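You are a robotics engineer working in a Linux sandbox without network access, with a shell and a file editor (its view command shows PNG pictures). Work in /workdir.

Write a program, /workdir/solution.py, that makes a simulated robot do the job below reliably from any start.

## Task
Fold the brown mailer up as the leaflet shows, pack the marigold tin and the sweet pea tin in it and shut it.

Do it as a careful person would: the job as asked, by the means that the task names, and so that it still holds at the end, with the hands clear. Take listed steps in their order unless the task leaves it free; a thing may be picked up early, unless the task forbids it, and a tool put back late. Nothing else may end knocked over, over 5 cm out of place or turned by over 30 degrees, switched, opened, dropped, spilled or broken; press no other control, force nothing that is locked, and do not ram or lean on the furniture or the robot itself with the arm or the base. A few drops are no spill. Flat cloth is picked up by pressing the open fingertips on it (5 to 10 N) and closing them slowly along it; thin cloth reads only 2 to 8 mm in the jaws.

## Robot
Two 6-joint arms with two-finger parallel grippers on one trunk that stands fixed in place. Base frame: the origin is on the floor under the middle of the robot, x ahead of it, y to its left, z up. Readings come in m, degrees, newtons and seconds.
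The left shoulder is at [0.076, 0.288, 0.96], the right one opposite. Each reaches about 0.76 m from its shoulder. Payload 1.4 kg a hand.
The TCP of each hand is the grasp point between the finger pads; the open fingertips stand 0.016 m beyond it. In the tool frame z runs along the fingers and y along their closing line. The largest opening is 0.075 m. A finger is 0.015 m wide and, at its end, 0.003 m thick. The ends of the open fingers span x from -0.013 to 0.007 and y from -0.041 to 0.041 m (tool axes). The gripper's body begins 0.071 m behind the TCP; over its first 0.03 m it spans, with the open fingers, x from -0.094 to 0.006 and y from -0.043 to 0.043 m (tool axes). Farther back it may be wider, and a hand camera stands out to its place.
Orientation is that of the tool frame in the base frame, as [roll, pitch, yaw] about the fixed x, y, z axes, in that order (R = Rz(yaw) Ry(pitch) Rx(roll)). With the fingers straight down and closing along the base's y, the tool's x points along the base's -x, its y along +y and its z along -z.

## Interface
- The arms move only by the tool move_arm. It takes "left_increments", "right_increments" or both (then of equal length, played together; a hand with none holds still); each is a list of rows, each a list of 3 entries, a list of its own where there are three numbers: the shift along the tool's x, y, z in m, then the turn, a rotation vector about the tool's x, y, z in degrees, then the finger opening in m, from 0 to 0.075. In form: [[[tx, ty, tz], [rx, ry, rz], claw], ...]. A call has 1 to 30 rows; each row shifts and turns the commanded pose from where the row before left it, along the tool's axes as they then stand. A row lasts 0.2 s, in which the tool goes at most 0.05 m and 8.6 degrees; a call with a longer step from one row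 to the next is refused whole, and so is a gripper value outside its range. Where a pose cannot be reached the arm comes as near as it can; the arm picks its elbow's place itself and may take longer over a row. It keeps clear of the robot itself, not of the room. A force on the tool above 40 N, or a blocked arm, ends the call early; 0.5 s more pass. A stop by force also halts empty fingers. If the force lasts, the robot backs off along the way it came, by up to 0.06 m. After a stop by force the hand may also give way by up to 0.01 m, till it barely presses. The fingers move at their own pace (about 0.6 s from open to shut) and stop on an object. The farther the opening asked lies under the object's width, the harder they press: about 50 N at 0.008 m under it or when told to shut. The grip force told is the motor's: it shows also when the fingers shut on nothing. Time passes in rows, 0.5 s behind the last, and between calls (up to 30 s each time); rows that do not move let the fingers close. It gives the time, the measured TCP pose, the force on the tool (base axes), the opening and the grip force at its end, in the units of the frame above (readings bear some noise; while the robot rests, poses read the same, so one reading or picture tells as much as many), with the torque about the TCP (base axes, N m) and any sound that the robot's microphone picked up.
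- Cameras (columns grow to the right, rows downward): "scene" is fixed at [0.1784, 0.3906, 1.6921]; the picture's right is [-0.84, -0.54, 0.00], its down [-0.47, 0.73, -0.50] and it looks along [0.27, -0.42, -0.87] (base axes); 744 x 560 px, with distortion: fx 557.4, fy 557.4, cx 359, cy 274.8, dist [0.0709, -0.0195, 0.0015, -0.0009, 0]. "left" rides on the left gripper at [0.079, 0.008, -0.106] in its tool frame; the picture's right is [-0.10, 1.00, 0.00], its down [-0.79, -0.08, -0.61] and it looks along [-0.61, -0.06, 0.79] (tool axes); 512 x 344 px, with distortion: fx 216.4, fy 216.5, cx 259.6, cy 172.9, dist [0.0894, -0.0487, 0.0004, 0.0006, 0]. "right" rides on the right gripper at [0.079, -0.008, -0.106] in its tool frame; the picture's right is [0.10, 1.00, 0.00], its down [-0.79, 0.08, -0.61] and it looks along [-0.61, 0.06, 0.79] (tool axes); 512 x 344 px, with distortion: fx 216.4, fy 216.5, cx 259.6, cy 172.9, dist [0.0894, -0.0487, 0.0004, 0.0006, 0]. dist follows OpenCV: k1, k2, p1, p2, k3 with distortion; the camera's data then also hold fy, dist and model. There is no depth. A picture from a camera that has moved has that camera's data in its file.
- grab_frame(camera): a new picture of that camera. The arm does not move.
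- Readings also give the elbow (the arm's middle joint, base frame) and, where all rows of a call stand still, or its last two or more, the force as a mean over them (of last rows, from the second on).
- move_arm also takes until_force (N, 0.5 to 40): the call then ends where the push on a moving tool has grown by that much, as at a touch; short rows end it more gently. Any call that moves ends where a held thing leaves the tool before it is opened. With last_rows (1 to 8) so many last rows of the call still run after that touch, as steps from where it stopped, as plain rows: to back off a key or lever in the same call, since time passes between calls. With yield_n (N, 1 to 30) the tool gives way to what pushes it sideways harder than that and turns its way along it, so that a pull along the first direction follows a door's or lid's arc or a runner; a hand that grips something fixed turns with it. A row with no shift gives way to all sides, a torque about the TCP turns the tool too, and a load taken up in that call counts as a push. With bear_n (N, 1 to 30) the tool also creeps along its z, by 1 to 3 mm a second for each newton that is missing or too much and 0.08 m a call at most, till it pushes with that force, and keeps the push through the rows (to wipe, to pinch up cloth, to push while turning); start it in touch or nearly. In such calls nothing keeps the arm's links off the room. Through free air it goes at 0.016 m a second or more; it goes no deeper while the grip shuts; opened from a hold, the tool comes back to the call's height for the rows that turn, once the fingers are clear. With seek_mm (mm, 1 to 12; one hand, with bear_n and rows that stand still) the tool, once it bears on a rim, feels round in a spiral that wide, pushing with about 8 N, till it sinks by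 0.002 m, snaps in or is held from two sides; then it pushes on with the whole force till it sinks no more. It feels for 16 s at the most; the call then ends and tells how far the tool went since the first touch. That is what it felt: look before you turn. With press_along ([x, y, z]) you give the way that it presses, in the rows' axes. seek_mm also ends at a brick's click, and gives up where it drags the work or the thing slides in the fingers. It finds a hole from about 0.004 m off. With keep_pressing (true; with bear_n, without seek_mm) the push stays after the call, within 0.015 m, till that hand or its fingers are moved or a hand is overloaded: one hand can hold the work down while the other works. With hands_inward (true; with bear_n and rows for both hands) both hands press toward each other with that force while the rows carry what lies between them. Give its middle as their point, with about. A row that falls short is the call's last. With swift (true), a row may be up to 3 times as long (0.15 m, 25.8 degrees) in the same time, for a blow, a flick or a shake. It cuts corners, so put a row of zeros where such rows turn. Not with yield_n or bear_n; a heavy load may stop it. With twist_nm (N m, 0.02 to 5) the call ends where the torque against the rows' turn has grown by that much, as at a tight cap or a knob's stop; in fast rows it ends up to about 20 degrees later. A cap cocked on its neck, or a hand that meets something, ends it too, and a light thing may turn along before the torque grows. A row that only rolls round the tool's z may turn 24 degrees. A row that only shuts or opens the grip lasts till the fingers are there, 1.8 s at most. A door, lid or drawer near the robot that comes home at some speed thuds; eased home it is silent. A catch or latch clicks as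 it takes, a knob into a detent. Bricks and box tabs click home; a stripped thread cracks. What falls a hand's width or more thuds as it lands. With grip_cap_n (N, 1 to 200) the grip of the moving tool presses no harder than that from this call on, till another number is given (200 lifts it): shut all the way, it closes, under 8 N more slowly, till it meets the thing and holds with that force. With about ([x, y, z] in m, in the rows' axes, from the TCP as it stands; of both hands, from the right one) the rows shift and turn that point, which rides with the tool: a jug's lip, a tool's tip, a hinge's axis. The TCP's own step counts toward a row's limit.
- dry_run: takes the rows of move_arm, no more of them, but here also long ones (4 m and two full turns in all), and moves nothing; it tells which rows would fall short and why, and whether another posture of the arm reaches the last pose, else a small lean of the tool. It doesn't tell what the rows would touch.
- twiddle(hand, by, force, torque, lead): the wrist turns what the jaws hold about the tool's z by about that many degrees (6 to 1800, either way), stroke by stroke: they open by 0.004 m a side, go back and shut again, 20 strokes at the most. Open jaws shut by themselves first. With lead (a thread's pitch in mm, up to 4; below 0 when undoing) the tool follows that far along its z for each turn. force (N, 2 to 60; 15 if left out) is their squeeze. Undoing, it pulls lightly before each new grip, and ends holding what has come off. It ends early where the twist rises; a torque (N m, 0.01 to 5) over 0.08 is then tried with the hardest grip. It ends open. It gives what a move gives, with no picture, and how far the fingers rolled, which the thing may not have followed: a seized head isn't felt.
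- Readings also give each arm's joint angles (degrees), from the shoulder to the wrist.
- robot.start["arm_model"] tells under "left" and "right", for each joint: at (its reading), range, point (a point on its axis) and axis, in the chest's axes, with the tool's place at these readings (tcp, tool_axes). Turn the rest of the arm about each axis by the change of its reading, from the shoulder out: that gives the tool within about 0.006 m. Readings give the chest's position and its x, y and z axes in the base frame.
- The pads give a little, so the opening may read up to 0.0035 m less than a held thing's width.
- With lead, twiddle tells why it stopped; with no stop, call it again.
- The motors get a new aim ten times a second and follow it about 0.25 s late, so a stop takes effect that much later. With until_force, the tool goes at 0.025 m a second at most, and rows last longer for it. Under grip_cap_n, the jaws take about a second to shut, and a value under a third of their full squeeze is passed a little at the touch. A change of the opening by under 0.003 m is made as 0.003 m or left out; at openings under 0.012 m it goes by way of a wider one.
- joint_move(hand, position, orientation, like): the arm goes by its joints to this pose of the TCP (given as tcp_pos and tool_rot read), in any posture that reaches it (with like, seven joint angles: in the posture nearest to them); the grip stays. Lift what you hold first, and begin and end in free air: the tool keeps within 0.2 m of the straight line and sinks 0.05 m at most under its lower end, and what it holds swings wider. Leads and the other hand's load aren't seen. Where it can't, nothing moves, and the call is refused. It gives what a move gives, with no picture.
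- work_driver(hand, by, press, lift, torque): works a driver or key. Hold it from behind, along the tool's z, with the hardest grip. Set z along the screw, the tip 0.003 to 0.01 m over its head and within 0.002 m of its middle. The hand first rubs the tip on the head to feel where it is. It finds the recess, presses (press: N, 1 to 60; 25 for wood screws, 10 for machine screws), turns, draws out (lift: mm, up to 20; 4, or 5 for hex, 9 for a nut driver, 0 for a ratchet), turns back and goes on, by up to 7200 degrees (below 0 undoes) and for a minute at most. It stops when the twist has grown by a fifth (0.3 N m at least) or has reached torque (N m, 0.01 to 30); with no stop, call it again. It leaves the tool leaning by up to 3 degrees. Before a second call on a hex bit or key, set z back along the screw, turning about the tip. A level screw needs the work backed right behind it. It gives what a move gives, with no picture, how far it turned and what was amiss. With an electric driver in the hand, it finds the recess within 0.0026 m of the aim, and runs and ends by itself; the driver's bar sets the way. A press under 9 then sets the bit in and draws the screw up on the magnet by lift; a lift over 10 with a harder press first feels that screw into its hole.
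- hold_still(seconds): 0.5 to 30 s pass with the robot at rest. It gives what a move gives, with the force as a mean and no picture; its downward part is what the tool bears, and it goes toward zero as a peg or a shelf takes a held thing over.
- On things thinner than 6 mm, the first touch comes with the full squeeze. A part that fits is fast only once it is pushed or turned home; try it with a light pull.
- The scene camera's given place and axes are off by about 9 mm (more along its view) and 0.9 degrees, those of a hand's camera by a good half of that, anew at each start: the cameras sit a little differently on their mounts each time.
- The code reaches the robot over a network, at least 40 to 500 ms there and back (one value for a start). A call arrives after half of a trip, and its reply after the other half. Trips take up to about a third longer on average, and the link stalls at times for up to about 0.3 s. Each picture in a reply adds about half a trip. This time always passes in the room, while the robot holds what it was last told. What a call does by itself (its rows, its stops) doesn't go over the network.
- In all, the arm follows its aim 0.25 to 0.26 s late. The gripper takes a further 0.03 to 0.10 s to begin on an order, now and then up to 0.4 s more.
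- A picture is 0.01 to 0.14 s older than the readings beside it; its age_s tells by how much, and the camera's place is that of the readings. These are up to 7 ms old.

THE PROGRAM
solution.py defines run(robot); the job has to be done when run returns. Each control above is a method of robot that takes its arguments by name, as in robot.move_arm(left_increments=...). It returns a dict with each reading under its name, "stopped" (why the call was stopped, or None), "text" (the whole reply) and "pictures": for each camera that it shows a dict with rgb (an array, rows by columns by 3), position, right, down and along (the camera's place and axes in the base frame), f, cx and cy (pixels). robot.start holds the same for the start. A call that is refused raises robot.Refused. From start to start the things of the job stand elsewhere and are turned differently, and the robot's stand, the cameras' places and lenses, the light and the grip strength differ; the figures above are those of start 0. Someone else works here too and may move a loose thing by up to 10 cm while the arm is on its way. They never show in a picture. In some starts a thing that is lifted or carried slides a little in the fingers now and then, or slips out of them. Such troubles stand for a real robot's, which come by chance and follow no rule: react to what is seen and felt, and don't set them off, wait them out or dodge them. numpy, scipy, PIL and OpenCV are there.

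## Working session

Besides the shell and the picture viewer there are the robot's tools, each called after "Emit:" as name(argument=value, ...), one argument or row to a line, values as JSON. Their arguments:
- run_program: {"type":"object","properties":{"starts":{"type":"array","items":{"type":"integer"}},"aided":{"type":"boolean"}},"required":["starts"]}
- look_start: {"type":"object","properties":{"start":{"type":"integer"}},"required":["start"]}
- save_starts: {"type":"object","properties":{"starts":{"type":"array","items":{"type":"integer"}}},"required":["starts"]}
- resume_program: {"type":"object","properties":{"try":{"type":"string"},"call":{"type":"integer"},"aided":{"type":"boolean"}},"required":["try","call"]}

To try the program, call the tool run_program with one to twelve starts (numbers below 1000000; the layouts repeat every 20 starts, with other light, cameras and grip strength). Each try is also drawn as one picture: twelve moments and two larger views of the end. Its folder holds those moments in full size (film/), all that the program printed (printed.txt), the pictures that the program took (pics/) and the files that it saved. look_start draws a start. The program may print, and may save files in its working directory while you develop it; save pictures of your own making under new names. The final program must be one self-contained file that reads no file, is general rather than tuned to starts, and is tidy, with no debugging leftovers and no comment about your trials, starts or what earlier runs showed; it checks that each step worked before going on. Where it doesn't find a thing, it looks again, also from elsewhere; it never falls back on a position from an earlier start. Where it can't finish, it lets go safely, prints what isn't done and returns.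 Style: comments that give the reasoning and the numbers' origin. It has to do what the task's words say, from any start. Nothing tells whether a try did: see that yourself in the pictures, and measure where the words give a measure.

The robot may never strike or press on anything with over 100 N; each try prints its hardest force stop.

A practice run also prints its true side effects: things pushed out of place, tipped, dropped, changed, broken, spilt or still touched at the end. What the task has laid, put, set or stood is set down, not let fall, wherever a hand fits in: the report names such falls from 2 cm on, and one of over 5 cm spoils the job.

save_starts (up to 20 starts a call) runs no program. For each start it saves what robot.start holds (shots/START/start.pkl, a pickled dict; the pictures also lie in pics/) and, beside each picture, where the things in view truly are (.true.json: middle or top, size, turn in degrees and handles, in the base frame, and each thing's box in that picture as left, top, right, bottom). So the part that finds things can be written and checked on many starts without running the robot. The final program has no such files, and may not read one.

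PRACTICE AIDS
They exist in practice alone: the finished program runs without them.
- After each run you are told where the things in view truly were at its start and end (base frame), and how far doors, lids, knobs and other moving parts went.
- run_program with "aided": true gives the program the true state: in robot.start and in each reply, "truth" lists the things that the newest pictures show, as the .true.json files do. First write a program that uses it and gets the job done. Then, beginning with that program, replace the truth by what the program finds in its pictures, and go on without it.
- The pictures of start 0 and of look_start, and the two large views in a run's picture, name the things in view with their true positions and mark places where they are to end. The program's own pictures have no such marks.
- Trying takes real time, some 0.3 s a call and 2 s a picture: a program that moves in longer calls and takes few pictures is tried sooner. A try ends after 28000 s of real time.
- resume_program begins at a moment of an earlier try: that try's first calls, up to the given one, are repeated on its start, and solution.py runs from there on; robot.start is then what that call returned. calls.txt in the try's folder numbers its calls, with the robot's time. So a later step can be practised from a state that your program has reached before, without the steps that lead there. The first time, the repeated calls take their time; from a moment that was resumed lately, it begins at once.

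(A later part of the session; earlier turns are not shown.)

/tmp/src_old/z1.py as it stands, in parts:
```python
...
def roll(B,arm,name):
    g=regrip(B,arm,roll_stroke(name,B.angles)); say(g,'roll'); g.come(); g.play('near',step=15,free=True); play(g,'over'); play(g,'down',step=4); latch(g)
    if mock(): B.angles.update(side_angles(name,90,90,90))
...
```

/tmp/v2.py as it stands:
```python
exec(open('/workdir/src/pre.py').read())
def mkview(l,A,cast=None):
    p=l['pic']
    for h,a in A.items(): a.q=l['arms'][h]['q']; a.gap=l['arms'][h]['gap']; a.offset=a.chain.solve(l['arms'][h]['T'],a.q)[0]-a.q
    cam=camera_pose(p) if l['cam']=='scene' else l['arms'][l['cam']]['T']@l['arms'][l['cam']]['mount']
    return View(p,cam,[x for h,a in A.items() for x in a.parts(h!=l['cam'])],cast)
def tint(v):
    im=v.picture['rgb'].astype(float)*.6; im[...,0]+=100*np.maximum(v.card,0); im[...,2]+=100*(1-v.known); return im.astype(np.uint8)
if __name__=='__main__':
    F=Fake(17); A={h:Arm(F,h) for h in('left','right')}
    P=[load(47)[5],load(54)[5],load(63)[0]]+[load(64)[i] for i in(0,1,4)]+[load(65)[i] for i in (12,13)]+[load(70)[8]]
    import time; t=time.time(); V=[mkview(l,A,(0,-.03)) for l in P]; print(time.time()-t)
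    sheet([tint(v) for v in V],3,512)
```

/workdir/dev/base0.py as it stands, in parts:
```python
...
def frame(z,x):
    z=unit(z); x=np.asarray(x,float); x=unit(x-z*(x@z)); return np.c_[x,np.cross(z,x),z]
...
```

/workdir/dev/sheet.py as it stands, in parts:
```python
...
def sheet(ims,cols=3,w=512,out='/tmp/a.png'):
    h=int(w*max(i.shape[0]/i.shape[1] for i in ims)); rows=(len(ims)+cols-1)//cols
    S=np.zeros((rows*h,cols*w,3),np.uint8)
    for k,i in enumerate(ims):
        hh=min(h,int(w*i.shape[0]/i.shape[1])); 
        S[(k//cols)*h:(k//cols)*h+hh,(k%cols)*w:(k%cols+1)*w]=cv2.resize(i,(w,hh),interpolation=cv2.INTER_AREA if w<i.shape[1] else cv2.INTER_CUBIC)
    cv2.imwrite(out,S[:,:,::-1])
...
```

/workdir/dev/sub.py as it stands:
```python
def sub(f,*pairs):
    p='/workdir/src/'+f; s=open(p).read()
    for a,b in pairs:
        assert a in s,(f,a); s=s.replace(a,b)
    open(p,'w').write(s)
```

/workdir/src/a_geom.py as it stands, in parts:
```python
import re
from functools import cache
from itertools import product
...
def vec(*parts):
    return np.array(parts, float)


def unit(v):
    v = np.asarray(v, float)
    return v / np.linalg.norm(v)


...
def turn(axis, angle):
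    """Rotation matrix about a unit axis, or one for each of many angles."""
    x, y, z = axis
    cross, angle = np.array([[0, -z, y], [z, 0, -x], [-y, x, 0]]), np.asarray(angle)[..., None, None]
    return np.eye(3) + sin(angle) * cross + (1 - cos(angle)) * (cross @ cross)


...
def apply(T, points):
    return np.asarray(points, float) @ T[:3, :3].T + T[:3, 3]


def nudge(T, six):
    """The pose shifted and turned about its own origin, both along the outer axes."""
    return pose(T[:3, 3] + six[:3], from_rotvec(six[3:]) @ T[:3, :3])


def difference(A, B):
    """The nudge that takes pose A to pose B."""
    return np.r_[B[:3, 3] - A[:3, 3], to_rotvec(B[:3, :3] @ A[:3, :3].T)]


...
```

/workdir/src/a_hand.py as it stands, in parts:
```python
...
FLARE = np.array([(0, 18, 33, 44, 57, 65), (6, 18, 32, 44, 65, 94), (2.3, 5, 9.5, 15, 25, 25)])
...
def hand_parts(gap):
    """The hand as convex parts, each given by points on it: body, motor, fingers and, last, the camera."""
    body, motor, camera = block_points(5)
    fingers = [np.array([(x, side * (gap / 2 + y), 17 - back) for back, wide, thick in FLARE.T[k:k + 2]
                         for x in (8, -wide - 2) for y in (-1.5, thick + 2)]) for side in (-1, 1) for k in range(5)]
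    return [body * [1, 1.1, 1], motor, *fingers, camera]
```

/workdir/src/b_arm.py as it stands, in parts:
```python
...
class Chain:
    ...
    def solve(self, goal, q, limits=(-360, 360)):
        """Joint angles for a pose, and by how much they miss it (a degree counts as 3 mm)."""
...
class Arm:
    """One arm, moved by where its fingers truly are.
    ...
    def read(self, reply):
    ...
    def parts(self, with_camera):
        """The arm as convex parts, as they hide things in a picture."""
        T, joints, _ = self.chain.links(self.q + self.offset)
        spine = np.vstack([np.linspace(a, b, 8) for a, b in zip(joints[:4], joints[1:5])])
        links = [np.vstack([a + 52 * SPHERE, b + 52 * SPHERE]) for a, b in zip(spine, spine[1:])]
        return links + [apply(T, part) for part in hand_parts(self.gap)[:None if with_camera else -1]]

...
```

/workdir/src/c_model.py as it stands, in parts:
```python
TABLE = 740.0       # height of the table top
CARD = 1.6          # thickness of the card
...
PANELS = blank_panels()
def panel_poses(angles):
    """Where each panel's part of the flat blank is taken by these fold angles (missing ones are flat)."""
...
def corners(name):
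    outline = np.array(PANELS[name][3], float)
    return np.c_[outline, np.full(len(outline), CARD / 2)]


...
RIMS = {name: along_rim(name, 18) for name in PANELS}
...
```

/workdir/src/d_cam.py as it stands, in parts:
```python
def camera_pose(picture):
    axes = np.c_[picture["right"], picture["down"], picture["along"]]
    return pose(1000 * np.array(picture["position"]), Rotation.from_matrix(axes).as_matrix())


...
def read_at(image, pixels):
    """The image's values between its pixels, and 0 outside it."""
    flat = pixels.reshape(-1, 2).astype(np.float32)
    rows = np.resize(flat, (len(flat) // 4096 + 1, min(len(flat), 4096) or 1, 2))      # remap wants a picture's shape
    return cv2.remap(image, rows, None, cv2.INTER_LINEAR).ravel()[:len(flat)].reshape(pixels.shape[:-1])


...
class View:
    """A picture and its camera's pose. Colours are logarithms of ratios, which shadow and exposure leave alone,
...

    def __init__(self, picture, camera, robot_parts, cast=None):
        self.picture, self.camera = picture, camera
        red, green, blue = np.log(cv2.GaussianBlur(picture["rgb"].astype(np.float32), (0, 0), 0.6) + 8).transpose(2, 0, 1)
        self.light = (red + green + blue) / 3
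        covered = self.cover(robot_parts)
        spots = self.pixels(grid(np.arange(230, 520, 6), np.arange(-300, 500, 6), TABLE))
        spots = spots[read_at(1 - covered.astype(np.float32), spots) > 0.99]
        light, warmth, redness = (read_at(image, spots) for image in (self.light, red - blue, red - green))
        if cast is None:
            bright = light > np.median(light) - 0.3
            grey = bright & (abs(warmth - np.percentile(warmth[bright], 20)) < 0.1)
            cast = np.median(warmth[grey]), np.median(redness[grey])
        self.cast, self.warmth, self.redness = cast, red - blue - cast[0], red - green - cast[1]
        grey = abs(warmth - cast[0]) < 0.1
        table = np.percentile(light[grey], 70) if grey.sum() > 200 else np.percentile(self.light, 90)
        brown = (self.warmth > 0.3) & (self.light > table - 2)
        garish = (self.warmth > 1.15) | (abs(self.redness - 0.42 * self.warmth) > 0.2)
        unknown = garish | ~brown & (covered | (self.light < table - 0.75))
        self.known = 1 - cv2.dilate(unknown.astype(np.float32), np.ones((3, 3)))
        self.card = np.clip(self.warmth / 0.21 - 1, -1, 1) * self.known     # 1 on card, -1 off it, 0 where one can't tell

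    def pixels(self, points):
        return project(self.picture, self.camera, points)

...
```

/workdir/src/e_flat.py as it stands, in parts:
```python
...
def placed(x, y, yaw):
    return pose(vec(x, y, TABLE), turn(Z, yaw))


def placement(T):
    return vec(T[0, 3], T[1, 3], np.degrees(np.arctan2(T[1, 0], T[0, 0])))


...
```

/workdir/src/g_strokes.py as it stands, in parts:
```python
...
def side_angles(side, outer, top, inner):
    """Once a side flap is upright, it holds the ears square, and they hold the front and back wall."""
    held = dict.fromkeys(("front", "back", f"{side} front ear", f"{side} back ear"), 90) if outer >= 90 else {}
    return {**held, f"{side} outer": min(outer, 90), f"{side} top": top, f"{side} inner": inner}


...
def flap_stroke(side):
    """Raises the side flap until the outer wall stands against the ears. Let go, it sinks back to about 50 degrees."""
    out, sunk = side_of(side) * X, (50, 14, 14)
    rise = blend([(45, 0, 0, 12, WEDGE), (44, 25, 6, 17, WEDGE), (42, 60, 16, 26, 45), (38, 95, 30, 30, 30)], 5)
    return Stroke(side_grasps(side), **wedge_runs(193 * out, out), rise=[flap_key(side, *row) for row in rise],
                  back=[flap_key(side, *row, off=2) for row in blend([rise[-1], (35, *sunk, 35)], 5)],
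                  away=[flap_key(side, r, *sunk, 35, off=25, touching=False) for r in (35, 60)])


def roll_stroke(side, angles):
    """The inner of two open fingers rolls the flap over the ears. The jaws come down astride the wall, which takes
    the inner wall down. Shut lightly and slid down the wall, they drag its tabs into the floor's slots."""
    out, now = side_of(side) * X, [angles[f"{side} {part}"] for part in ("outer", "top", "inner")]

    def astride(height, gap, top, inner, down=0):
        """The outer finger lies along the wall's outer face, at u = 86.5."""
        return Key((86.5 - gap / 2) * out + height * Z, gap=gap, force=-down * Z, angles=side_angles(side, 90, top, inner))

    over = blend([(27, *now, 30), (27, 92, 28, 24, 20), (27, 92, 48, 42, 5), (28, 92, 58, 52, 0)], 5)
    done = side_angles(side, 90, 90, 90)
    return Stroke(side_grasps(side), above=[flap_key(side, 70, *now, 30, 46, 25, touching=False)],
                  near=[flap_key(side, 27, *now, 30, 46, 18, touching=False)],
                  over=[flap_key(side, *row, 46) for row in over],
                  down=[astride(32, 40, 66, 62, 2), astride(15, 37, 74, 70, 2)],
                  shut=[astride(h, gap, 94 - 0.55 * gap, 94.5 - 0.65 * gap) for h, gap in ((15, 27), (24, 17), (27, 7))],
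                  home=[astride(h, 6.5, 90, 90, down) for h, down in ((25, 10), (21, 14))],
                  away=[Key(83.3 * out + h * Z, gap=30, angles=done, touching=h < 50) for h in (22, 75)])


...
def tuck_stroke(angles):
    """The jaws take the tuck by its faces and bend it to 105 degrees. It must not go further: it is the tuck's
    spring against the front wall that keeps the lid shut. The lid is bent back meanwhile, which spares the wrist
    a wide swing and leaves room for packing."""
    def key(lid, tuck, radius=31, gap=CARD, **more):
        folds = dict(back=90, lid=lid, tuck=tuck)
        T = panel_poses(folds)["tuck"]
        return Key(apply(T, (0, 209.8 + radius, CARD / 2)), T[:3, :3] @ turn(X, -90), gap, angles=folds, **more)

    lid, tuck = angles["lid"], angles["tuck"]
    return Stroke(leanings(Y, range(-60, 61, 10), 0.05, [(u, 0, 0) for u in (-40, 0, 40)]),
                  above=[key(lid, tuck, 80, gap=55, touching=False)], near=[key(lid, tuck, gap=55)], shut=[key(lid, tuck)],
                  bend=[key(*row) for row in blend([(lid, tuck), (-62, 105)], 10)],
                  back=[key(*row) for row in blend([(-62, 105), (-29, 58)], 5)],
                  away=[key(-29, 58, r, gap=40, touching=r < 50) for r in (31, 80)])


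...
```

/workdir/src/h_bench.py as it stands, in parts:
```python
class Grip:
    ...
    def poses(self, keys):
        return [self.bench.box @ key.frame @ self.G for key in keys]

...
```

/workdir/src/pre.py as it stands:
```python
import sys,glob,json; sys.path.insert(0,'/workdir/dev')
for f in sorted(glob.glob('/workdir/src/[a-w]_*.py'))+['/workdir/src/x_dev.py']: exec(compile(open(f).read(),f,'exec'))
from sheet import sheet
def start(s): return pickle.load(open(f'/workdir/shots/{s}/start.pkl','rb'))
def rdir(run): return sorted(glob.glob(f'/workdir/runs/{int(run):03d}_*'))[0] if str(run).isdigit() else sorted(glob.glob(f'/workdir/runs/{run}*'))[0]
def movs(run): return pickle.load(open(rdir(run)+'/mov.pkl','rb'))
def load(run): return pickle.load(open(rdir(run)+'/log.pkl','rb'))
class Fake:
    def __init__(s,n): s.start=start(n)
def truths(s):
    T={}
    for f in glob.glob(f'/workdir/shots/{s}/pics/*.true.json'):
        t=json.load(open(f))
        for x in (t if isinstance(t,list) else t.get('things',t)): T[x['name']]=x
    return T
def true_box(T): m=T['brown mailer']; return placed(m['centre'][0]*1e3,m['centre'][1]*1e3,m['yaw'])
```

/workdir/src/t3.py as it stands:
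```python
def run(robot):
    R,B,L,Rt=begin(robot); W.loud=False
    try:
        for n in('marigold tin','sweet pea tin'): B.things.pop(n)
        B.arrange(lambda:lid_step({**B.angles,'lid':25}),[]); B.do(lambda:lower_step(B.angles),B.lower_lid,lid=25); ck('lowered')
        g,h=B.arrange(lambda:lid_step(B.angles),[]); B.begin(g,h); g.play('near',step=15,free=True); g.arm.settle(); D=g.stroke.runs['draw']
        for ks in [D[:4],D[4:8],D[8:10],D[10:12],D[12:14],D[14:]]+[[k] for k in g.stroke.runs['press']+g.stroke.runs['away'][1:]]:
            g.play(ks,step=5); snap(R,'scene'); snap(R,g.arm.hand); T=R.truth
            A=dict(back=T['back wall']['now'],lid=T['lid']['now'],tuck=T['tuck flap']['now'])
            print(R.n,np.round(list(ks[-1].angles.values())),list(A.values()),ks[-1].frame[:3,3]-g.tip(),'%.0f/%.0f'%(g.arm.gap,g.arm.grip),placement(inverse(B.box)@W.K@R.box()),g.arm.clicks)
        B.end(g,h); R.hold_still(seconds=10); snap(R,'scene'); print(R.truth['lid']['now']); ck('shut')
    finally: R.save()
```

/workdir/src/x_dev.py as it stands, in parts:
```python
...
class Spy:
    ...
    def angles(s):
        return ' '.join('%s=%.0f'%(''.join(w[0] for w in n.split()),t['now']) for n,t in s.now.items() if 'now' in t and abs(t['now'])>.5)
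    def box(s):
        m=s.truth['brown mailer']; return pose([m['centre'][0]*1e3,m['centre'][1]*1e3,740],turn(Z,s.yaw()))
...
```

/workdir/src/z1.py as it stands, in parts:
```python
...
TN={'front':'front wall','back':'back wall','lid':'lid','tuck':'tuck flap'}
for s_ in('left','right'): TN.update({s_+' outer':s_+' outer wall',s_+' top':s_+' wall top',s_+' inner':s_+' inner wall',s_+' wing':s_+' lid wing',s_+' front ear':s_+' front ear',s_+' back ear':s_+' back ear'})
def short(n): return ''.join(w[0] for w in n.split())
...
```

View /tmp/a.png

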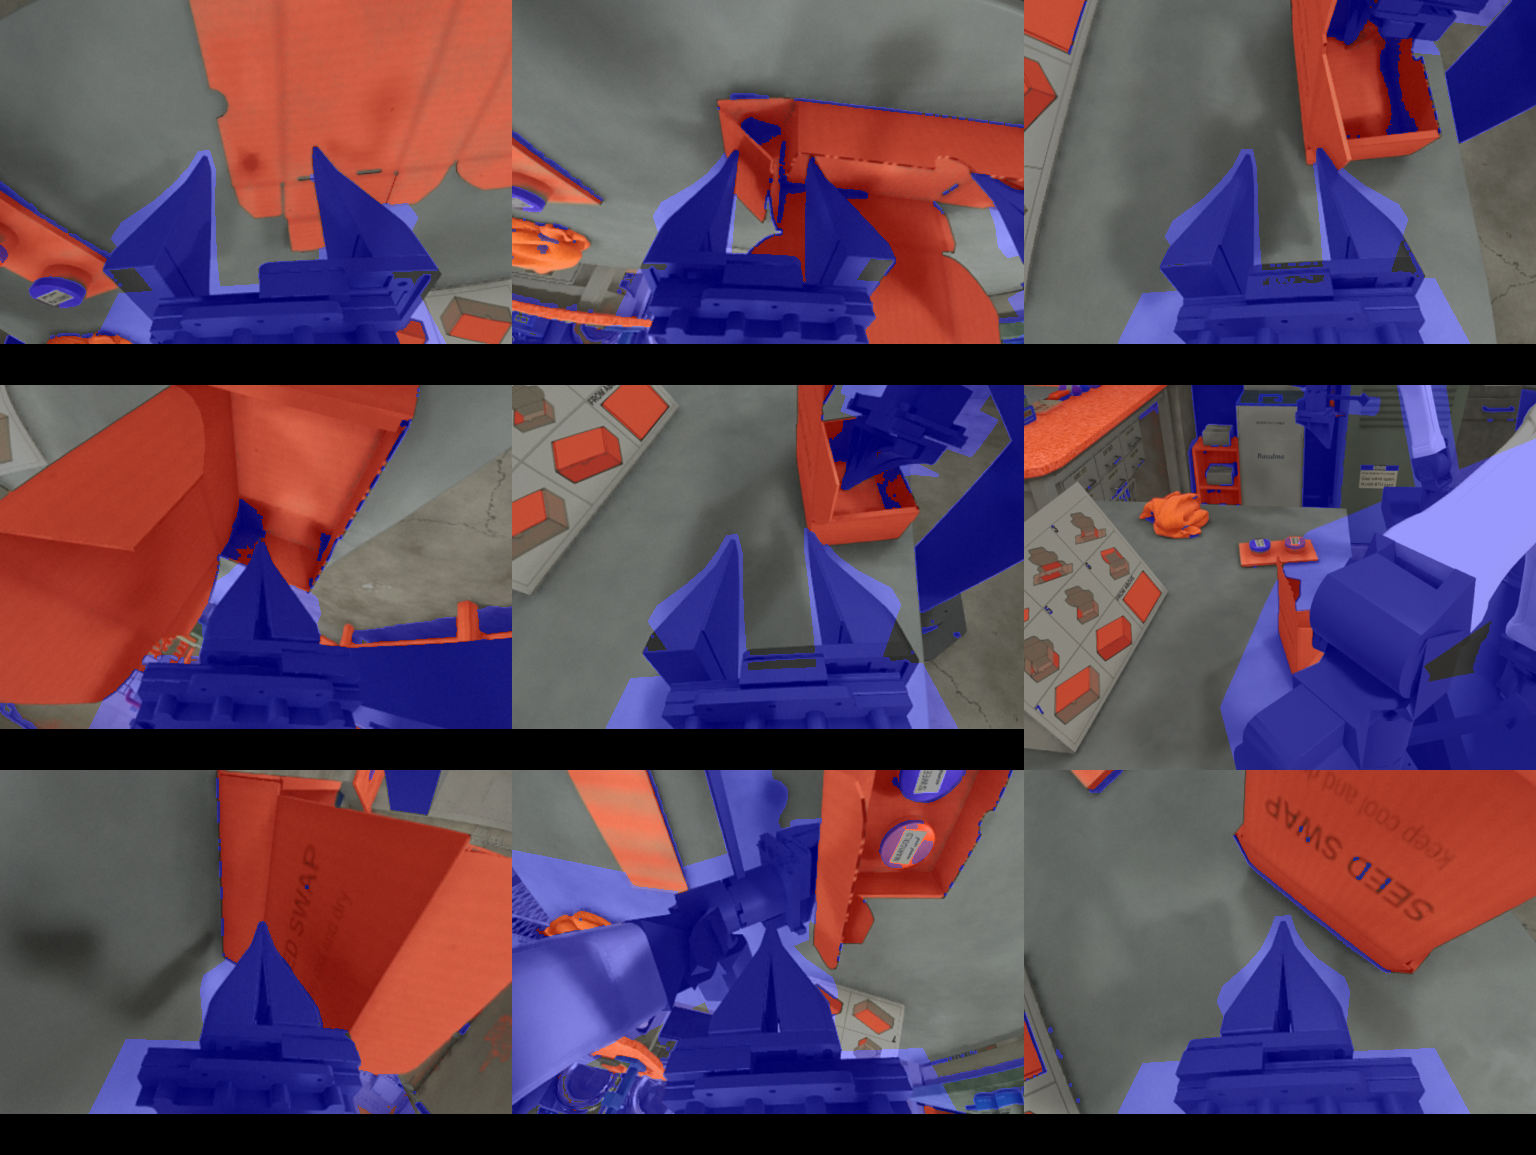

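```bash
cd /workdir; python3 - <<'E'
exec(open('/workdir/dev/sub.py').read())
sub('d_cam.py',('''        brown = (self.warmth > 0.3) & (self.light > table - 2)
        garish = (self.warmth > 1.15) | (abs(self.redness - 0.42 * self.warmth) > 0.2)
        unknown = garish | ~brown & (covered | (self.light < table - 0.75))
        self.known = 1 - cv2.dilate(unknown.astype(np.float32), np.ones((3, 3)))
''','''        self.light -= table
        brown = (self.warmth > 0.3) & (self.light > -2)
        # Card only gets warmer than 0.7 in deep shade. The robot's dark parts are wider than a line of shadow.
        garish = (self.warmth > 0.55 - 0.55 * self.light) & (self.warmth > 0.75) | (abs(self.redness - 0.42 * self.warmth) > 0.2)
        odd = cv2.morphologyEx((garish | ~brown & (self.light < -0.75)).astype(np.uint8), cv2.MORPH_OPEN, np.ones((5, 5)))
        self.known = 1 - cv2.dilate((odd | covered & ~brown).astype(np.float32), np.ones((3, 3)))
'''))
sub('a_hand.py',('''    fingers = [np.array([(x, side * (gap / 2 + y), 17 - back) for back, wide, thick in FLARE.T[k:k + 2]
                         for x in (8, -wide - 2) for y in (-1.5, thick + 2)]) for side in (-1, 1) for k in range(5)]
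''','''    flare = np.vstack([FLARE.T, FLARE.T[-1] + 22 * X])
    fingers = [np.array([(x, side * (gap / 2 + y), 17 - back) for back, wide, thick in flare[k:k + 2]
                         for x in (8, -wide - 2) for y in (-1.5, thick + 2)]) for side in (-1, 1) for k in range(6)]
'''))
E
cat > src/d_fit.py <<'E'
NAMES = list(PANELS)
HINGES = NAMES[1:]
LABEL_CORNER = vec(-200, -110)


def panel_labels():
    """A map of the flat blank, 2 pixels to the mm, with each panel's number; -1 is no card."""
    labels = np.full((750, 800), -1, np.int32)
    for k, name in enumerate(NAMES):
        cv2.fillPoly(labels, [np.round(2 * (corners(name)[:, :2] - LABEL_CORNER)).astype(np.int32)], k)
    return labels


LABELS = panel_labels()


def label_at(points):
    u, v = np.moveaxis(np.round(2 * (np.clip(points[..., :2], LABEL_CORNER, (199, 264)) - LABEL_CORNER)).astype(int), -1, 0)
    return LABELS[v, u]


def descends(name, hinge):
    return name is not None and (name == hinge or descends(PANELS[name][0], hinge))


def edge_samples(pitch=4):
    """Points along all edges, creases counted once: the panel, the point, the way out, and whether it is a crease."""
    samples = []
    for k, name in enumerate(NAMES):
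        rim = corners(name)
        sense = np.sign(np.cross(rim, np.roll(rim, -1, 0))[:, 2].sum())
        for a, b in zip(rim, np.roll(rim, -1, 0)):
            count, out = round(np.linalg.norm(b - a) / pitch), sense * np.cross(unit(b - a), Z)
            for point in a + np.outer((np.arange(count) + 0.5) / max(count, 1), b - a):
                beside = label_at(point + 1.1 * out)
                if beside < 0 or PANELS[NAMES[beside]][0] != name:
                    samples.append((k, point, out, beside >= 0 and NAMES[beside] == PANELS[name][0]))
    return map(np.array, zip(*samples))


EDGE_PANEL, EDGE_POINT, EDGE_OUT, EDGE_CREASE = edge_samples()
MOVED_BY = np.array([[descends(name, hinge) for hinge in HINGES] for name in NAMES])[EDGE_PANEL]


class Shape:
    """The box in one state, in the base frame."""

    def __init__(self, box, angles):
        self.box, self.angles = box, angles
        self.poses = box @ np.array(list(panel_poses(angles).values()))
        bent = np.array([abs(angles.get(name, 0)) > 20 for name in NAMES])
        self.used = ~EDGE_CREASE | bent[EDGE_PANEL]       # a flat crease hardly shows
        T = self.poses[EDGE_PANEL[self.used]]
        self.points = (T[:, :3, :3] @ EDGE_POINT[self.used, :, None])[..., 0] + T[:, :3, 3]
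        self.out, self.normal = (T[:, :3, :3] @ EDGE_OUT[self.used, :, None])[..., 0], T[:, :3, 2]

    def hits(self, eye, points):
        """For each panel and each ray from the eye: how far behind the ray's point it meets the panel, else nan."""
        R, origin = self.poses[:, :3, :3], self.poses[:, None, :3, 3]
        start, rays = (eye - origin) @ R, (points - eye) @ R
        reach = (CARD / 2 - start[..., 2]) / np.where(rays[..., 2] == 0, 1e-9, rays[..., 2])
        met = (reach > 0) & (label_at(start + reach[..., None] * rays) == np.arange(len(R))[:, None])
        return np.where(met, (reach - 1) * np.linalg.norm(points - eye, axis=1), np.nan)

    def edges(self, view, reach):
        """Looks across each visible edge, up to `reach` pixels either way, for where the picture has it.

        Returns which samples these are, their pixels per mm across the edge (as a vector in the base frame),
        how many pixels further out the edge is seen, and how clearly, from 0 to 1.
        """
        eye = view.camera[:3, 3]
        at = view.pixels(self.points)
        seen = np.nonzero((read_at(view.known, at) > 0.5) & ((self.points - eye) @ view.camera[:3, 2] > 40))[0]
        seen = seen[~(self.hits(eye, self.points[seen]) < -1.2).any(0)]
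        points, at, out = self.points[seen], at[seen], self.out[seen]
        rate = np.stack([view.pixels(points + 0.1 * axis) - at for axis in (X, Y, Z)], -1) / 0.1
        along = (rate @ np.cross(out, self.normal[seen])[..., None])[..., 0]
        across = along[:, ::-1] * [1, -1] / (np.linalg.norm(along, axis=1, keepdims=True) + 1e-9)
        slope = (across[:, None] @ rate)[:, 0]
        sense = np.where((slope * out).sum(1) < 0, -1, 1)[:, None]
        across, slope = across * sense, slope * sense
        at = at + across * CARD / 2 * abs((slope * self.normal[seen]).sum(1, keepdims=True))
        beyond = points + 3 * slope / (slope ** 2).sum(1, keepdims=True)
        inner = ~np.isnan(self.hits(eye, beyond)).all(0)      # there is more card behind, so only its shade differs
        steps = np.arange(-reach - 1.5, reach + 1.6, 0.5)
        lines = at[:, None] + steps[:, None] * across[:, None]
        card, light, known = (read_at(image, lines) for image in (view.card, view.light, view.known))
        drop = np.where(inner[:, None], abs(light[:, :-4] - light[:, 4:]) / 0.25 * (np.minimum(card[:, :-4], card[:, 4:]) > 0),
                        (card[:, :-4] - card[:, 4:]) / 1.3) * (np.minimum(known[:, :-4], known[:, 4:]) > 0.9)
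        peaks = (drop[:, 1:-1] >= drop[:, :-2]) & (drop[:, 1:-1] >= drop[:, 2:])
        offsets = steps[3:-3]
        clear = np.clip(drop[:, 1:-1], 0, 1) * peaks * (1 - 0.5 * (offsets / reach) ** 2)
        k, rows = clear.argmax(1), np.arange(len(seen))
        a, b, c = (drop[rows, k + i] for i in range(3))
        finer = np.clip(0.25 * (c - a) / np.maximum(2 * b - a - c, 1e-6), -0.25, 0.25)
        size = np.minimum(np.linalg.norm(along, axis=1) * 4 / 2.5, 1)      # samples under 2.5 pixels apart tell less
        return seen, slope, offsets[k] + finer, clear[rows, k], size * np.where(inner, 0.6, 1)

    def outline(self, view):
        """The pixels that the box covers."""
        mask = np.zeros(view.light.shape, np.uint8)
        for T, rim in zip(self.poses, RIMS.values()):
            points = apply(T, rim)
            points = points[(points - view.camera[:3, 3]) @ view.camera[:3, 2] > 15]
            if len(points) > 2:
                cv2.fillPoly(mask, [np.round(4 * np.clip(view.pixels(points), -3000, 3000)).astype(np.int32)], 1, shift=2)
        return mask

    def score(self, views, reach=3):
        """How well the views bear this state out: card under its outline, and edges where it has them."""
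        total = 0
        for view in views:
            clear, weight = self.edges(view, reach)[3:]
            total += (weight * (clear - 0.4)).sum() + cv2.sumElems(view.evidence * self.outline(view))[0] / 25
        return total

    def rates(self, seen, slope):
        """Pixels across each edge per unit of the box's x, y and yaw and of each fold angle."""
        points = self.points[seen]
        pivots = np.array([self.box[:3, 3]] + [apply(T, (*PANELS[name][1], CARD / 2)) for name, T in zip(HINGES, self.poses[1:])])
        axes = np.array([Z] + [T[:3, :3] @ PANELS[name][2] for name, T in zip(HINGES, self.poses[1:])])
        turns = np.radians((np.cross(axes, points[:, None] - pivots) * slope[:, None]).sum(2))
        return np.c_[slope[:, :2], turns[:, 0], turns[:, 1:] * MOVED_BY[self.used][seen]]


def fit(shape, views, doubt, reaches=(8, 5, 3, 2, 2)):
    """Draws the model's edges onto the pictures' by least squares, and lets each camera give by its own doubt.

    `doubt` says how far x, y, yaw and each fold angle may be off. Returns the new shape, the doubt that is
    left, and the cameras.
    """
    views, count = [copy(view) for view in views], len(doubt)
    cameras, place = [view.camera for view in views], placement(shape.box)
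    first = np.array([shape.angles.get(name, 0) for name in HINGES])
    prior = np.concatenate([doubt] + [view.doubt for view in views]) ** -2.0
    change = np.zeros(len(prior))
    for reach in reaches:
        normal, pull = np.diag(prior), -prior * change
        for k, view in enumerate(views):
            seen, slope, miss, clear, weight = shape.edges(view, reach)
            rates = np.zeros((len(seen), len(prior)))
            rates[:, :count] = shape.rates(seen, slope)
            rates[:, count + 6 * k:][:, :6] = -np.c_[slope, np.radians(np.cross(shape.points[seen] - view.camera[:3, 3], slope))]
            # Neighbouring samples err alike, so each counts as good to 1.5 pixels only.
            weight = weight * np.clip(2 * clear - 0.3, 0, 1) / (1 + (2.5 * miss / reach) ** 2) / 1.5 ** 2
            normal, pull = normal + rates.T @ (weight[:, None] * rates), pull + rates.T @ (weight * miss)
        change += np.linalg.solve(normal, pull)
        shape = Shape(placed(*place + change[:3]), dict(zip(HINGES, first + change[3:count])))
        for view, camera, six in zip(views, cameras, change[count:].reshape(-1, 6)):
            view.camera = nudge(camera, six)
    return shape, np.sqrt(np.diag(np.linalg.inv(normal))[:count]), views


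def search(points, views, place, spans, steps):
    """Tries the box all round a place. Returns where most of its points fall on card, and their share less those off it."""
    places = place + np.array(list(product(*(np.arange(-span, span + 0.1, step) for span, step in zip(spans, steps)))))
    turned = {yaw: points @ turn(Z, yaw).T for yaw in np.unique(places[:, 2])}
    shares = np.zeros(len(places))
    for yaw, rim in turned.items():
        these = places[:, 2] == yaw
        spots = np.c_[places[these, :2], np.full(these.sum(), TABLE)][:, None] + rim
        shares[these] = sum(read_at(view.evidence, view.pixels(spots)).mean(1) for view in views)
    return places[shares.argmax()], shares.max()
E
python3 - <<'E'
exec(open('/workdir/dev/sub.py').read())
sub('a_geom.py',('from functools','from copy import copy\nfrom functools'))
sub('d_cam.py',('def __init__(self, picture, camera, robot_parts, cast=None):\n        self.picture, self.camera = picture, camera','def __init__(self, picture, camera, doubt, robot_parts, cast=None):\n        self.picture, self.camera, self.doubt = picture, camera, np.repeat(doubt, 3)'),("0 where one can't tell\n","0 where one can't tell\n        self.evidence = self.card\n"))
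E
sed -i 's/View(p,cam,\[/View(p,cam,(8,.8) if l["cam"]=="scene" else (1,.25),[/' /tmp/v2.py
cat > dev/vis.py <<'E'
exec(open('/workdir/src/pre.py').read()); import time
TN={'front':'front wall','back':'back wall','lid':'lid','tuck':'tuck flap'}
for s_ in('left','right'): TN.update({s_+' outer':s_+' outer wall',s_+' top':s_+' wall top',s_+' inner':s_+' inner wall',s_+' wing':s_+' lid wing',s_+' front ear':s_+' front ear',s_+' back ear':s_+' back ear'})
short=lambda n:''.join(w[0] for w in n.split())
def mkview(l,A,cast=None,doubt=None):
    p=l['pic']
    for h,a in A.items(): a.q=l['arms'][h]['q']; a.gap=l['arms'][h]['gap']; a.offset=a.chain.solve(l['arms'][h]['T'],a.q)[0]-a.q
    cam=l.get('camera'); cam=cam if cam is not None else camera_pose(p) if l['cam']=='scene' else l['arms'][l['cam']]['T']@l['arms'][l['cam']]['mount']
    return View(p,cam,doubt or((8,.8) if l['cam']=='scene' else (1,.25)),[x for h,a in A.items() for x in a.parts(h!=l['cam'])],cast)
def tstate(l):
    S=Spy.__new__(Spy); S.truth=l['truth']; S.now={n:l['truth'][n] for n in l['fresh']}
    return S.box(),{n:l['truth'][t]['now'] for n,t in TN.items() if t in l['truth']}
def tint(v):
    im=v.picture['rgb'].astype(float)*.6; im[...,0]+=100*np.maximum(v.evidence,0); im[...,2]+=100*(1-v.known); return im.astype(np.uint8)
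def overlay(v,S,crop=True,size=500):
    seen,slope,miss,clear,w=S.edges(v,2); at=v.pixels(S.points[seen]); im=v.picture['rgb']; H,Wd=im.shape[:2]; x0,y0,x1,y1=0,0,Wd,H
    if crop and len(at):
        c=(at.min(0)+at.max(0))/2; h=max(np.ptp(at[:,0])/2,np.ptp(at[:,1])*.72,50)+12; x0,x1,y0,y1=[int(x) for x in(max(c[0]-h,0),min(c[0]+h,Wd),max(c[1]-h*.7,0),min(c[1]+h*.7,H))]
    k=min(size/(x1-x0),size*.7/(y1-y0)); im=cv2.resize(im[y0:y1,x0:x1],None,fx=k,fy=k,interpolation=cv2.INTER_CUBIC); out=np.zeros((int(size*.7)+1,size+1,3),np.uint8); out[:im.shape[0],:im.shape[1]]=im
    for p,c in zip(at,clear): cv2.circle(out,tuple(np.round(((p-(x0,y0)+.5)*k-.5)*4).astype(int)),4,(0,255,0) if c>.4 else (255,0,255),-1,cv2.LINE_AA,2)
    return out
def diffs(S,box,A,lim=3): return ' '.join('%s%+.0f'%(short(n),S.angles.get(n,0)-A[n]) for n in A if abs(S.angles.get(n,0)-A[n])>lim)
E
cat > /tmp/v3.py <<'E'
exec(open('/workdir/dev/vis.py').read())
K=pickle.load(open(rdir(65)+'/ck_packed.pkl','rb'))['obj']['K']; print(placement(K))
F=Fake(17); A={h:Arm(F,h) for h in('left','right')}
P=[load(47)[5],load(54)[5],load(63)[0]]+[load(64)[i] for i in(0,1,5)]+[load(65)[i] for i in (12,13)]+[load(70)[8]]; ims=[]
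for l in P:
    v=mkview(l,A,(0,-.03)); box,ang=tstate(l); box=K@box; t=time.time()
    S,d,(v2,)=fit(Shape(nudge(box,vec(3,-3,0,0,0,1)),ang),[v],np.r_[5,5,2,[3]*len(HINGES)]); t1=time.time()-t; t=time.time(); sc=S.score([v2])
    print(placement(S.box)-placement(box),d[:3],diffs(S,box,ang),difference(v.camera,v2.camera),'%.0f %.3f %.3f'%(sc,t1,time.time()-t)); ims.append(overlay(v2,S))
sheet(ims,3,500)
E
python3 /tmp/v3.py
```

```text
[-0.9  0.9 -2.3]
[-0.5 -1.1  0.4] [1.3 1.3 0.3]  [ 0.1 -0.1 -0.5 -0.1  0.1 -0. ] 2236 0.009 0.003
[-0.1  0.5  0.6] [1.1 1.2 0.3] rfe-4 [ 0.1 -0.1  0.7 -0.1 -0.1 -0. ] 1689 0.013 0.003
[-0.2  0.7  0.7] [1.5 1.3 0.3] lo+6 [ 0.1 -0.1 -0.1 -0.1 -0.   0. ] 676 0.010 0.002
[ 0.9 -1.8  0.2] [1.3 1.2 0.3] ro-4 [ 0.1 -0.  -0.3 -0.3 -0.   0. ] 3216 0.012 0.002
[ 0.8 -1.1  0.4] [1.7 1.5 0.3]  [ 0.1 -0.1 -0.9  0.1 -0.1  0. ] 485 0.011 0.002
[-0.1 -1.3 -0.2] [1.3 1.1 0.3] lw-3 [ 0.1 -0.1  0.7  0.  -0.2  0. ] 2382 0.013 0.003
[-0.3  1.   0.4] [1.3 1.2 0.3]  [ 0.1 -0.2 -0.4 -0.  -0.  -0. ] 2450 0.012 0.003
[1.1 1.8 0.1] [1.4 1.7 0.3]  [ 0.1 -0.2  0.8 -0.  -0.2 -0. ] 827 0.011 0.002
[-2.  -1.8  0.4] [1.3 1.3 0.3] b-4 l+5 [ 0.2 -0.   0.2  0.  -0.1  0. ] 1883 0.011 0.002
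```

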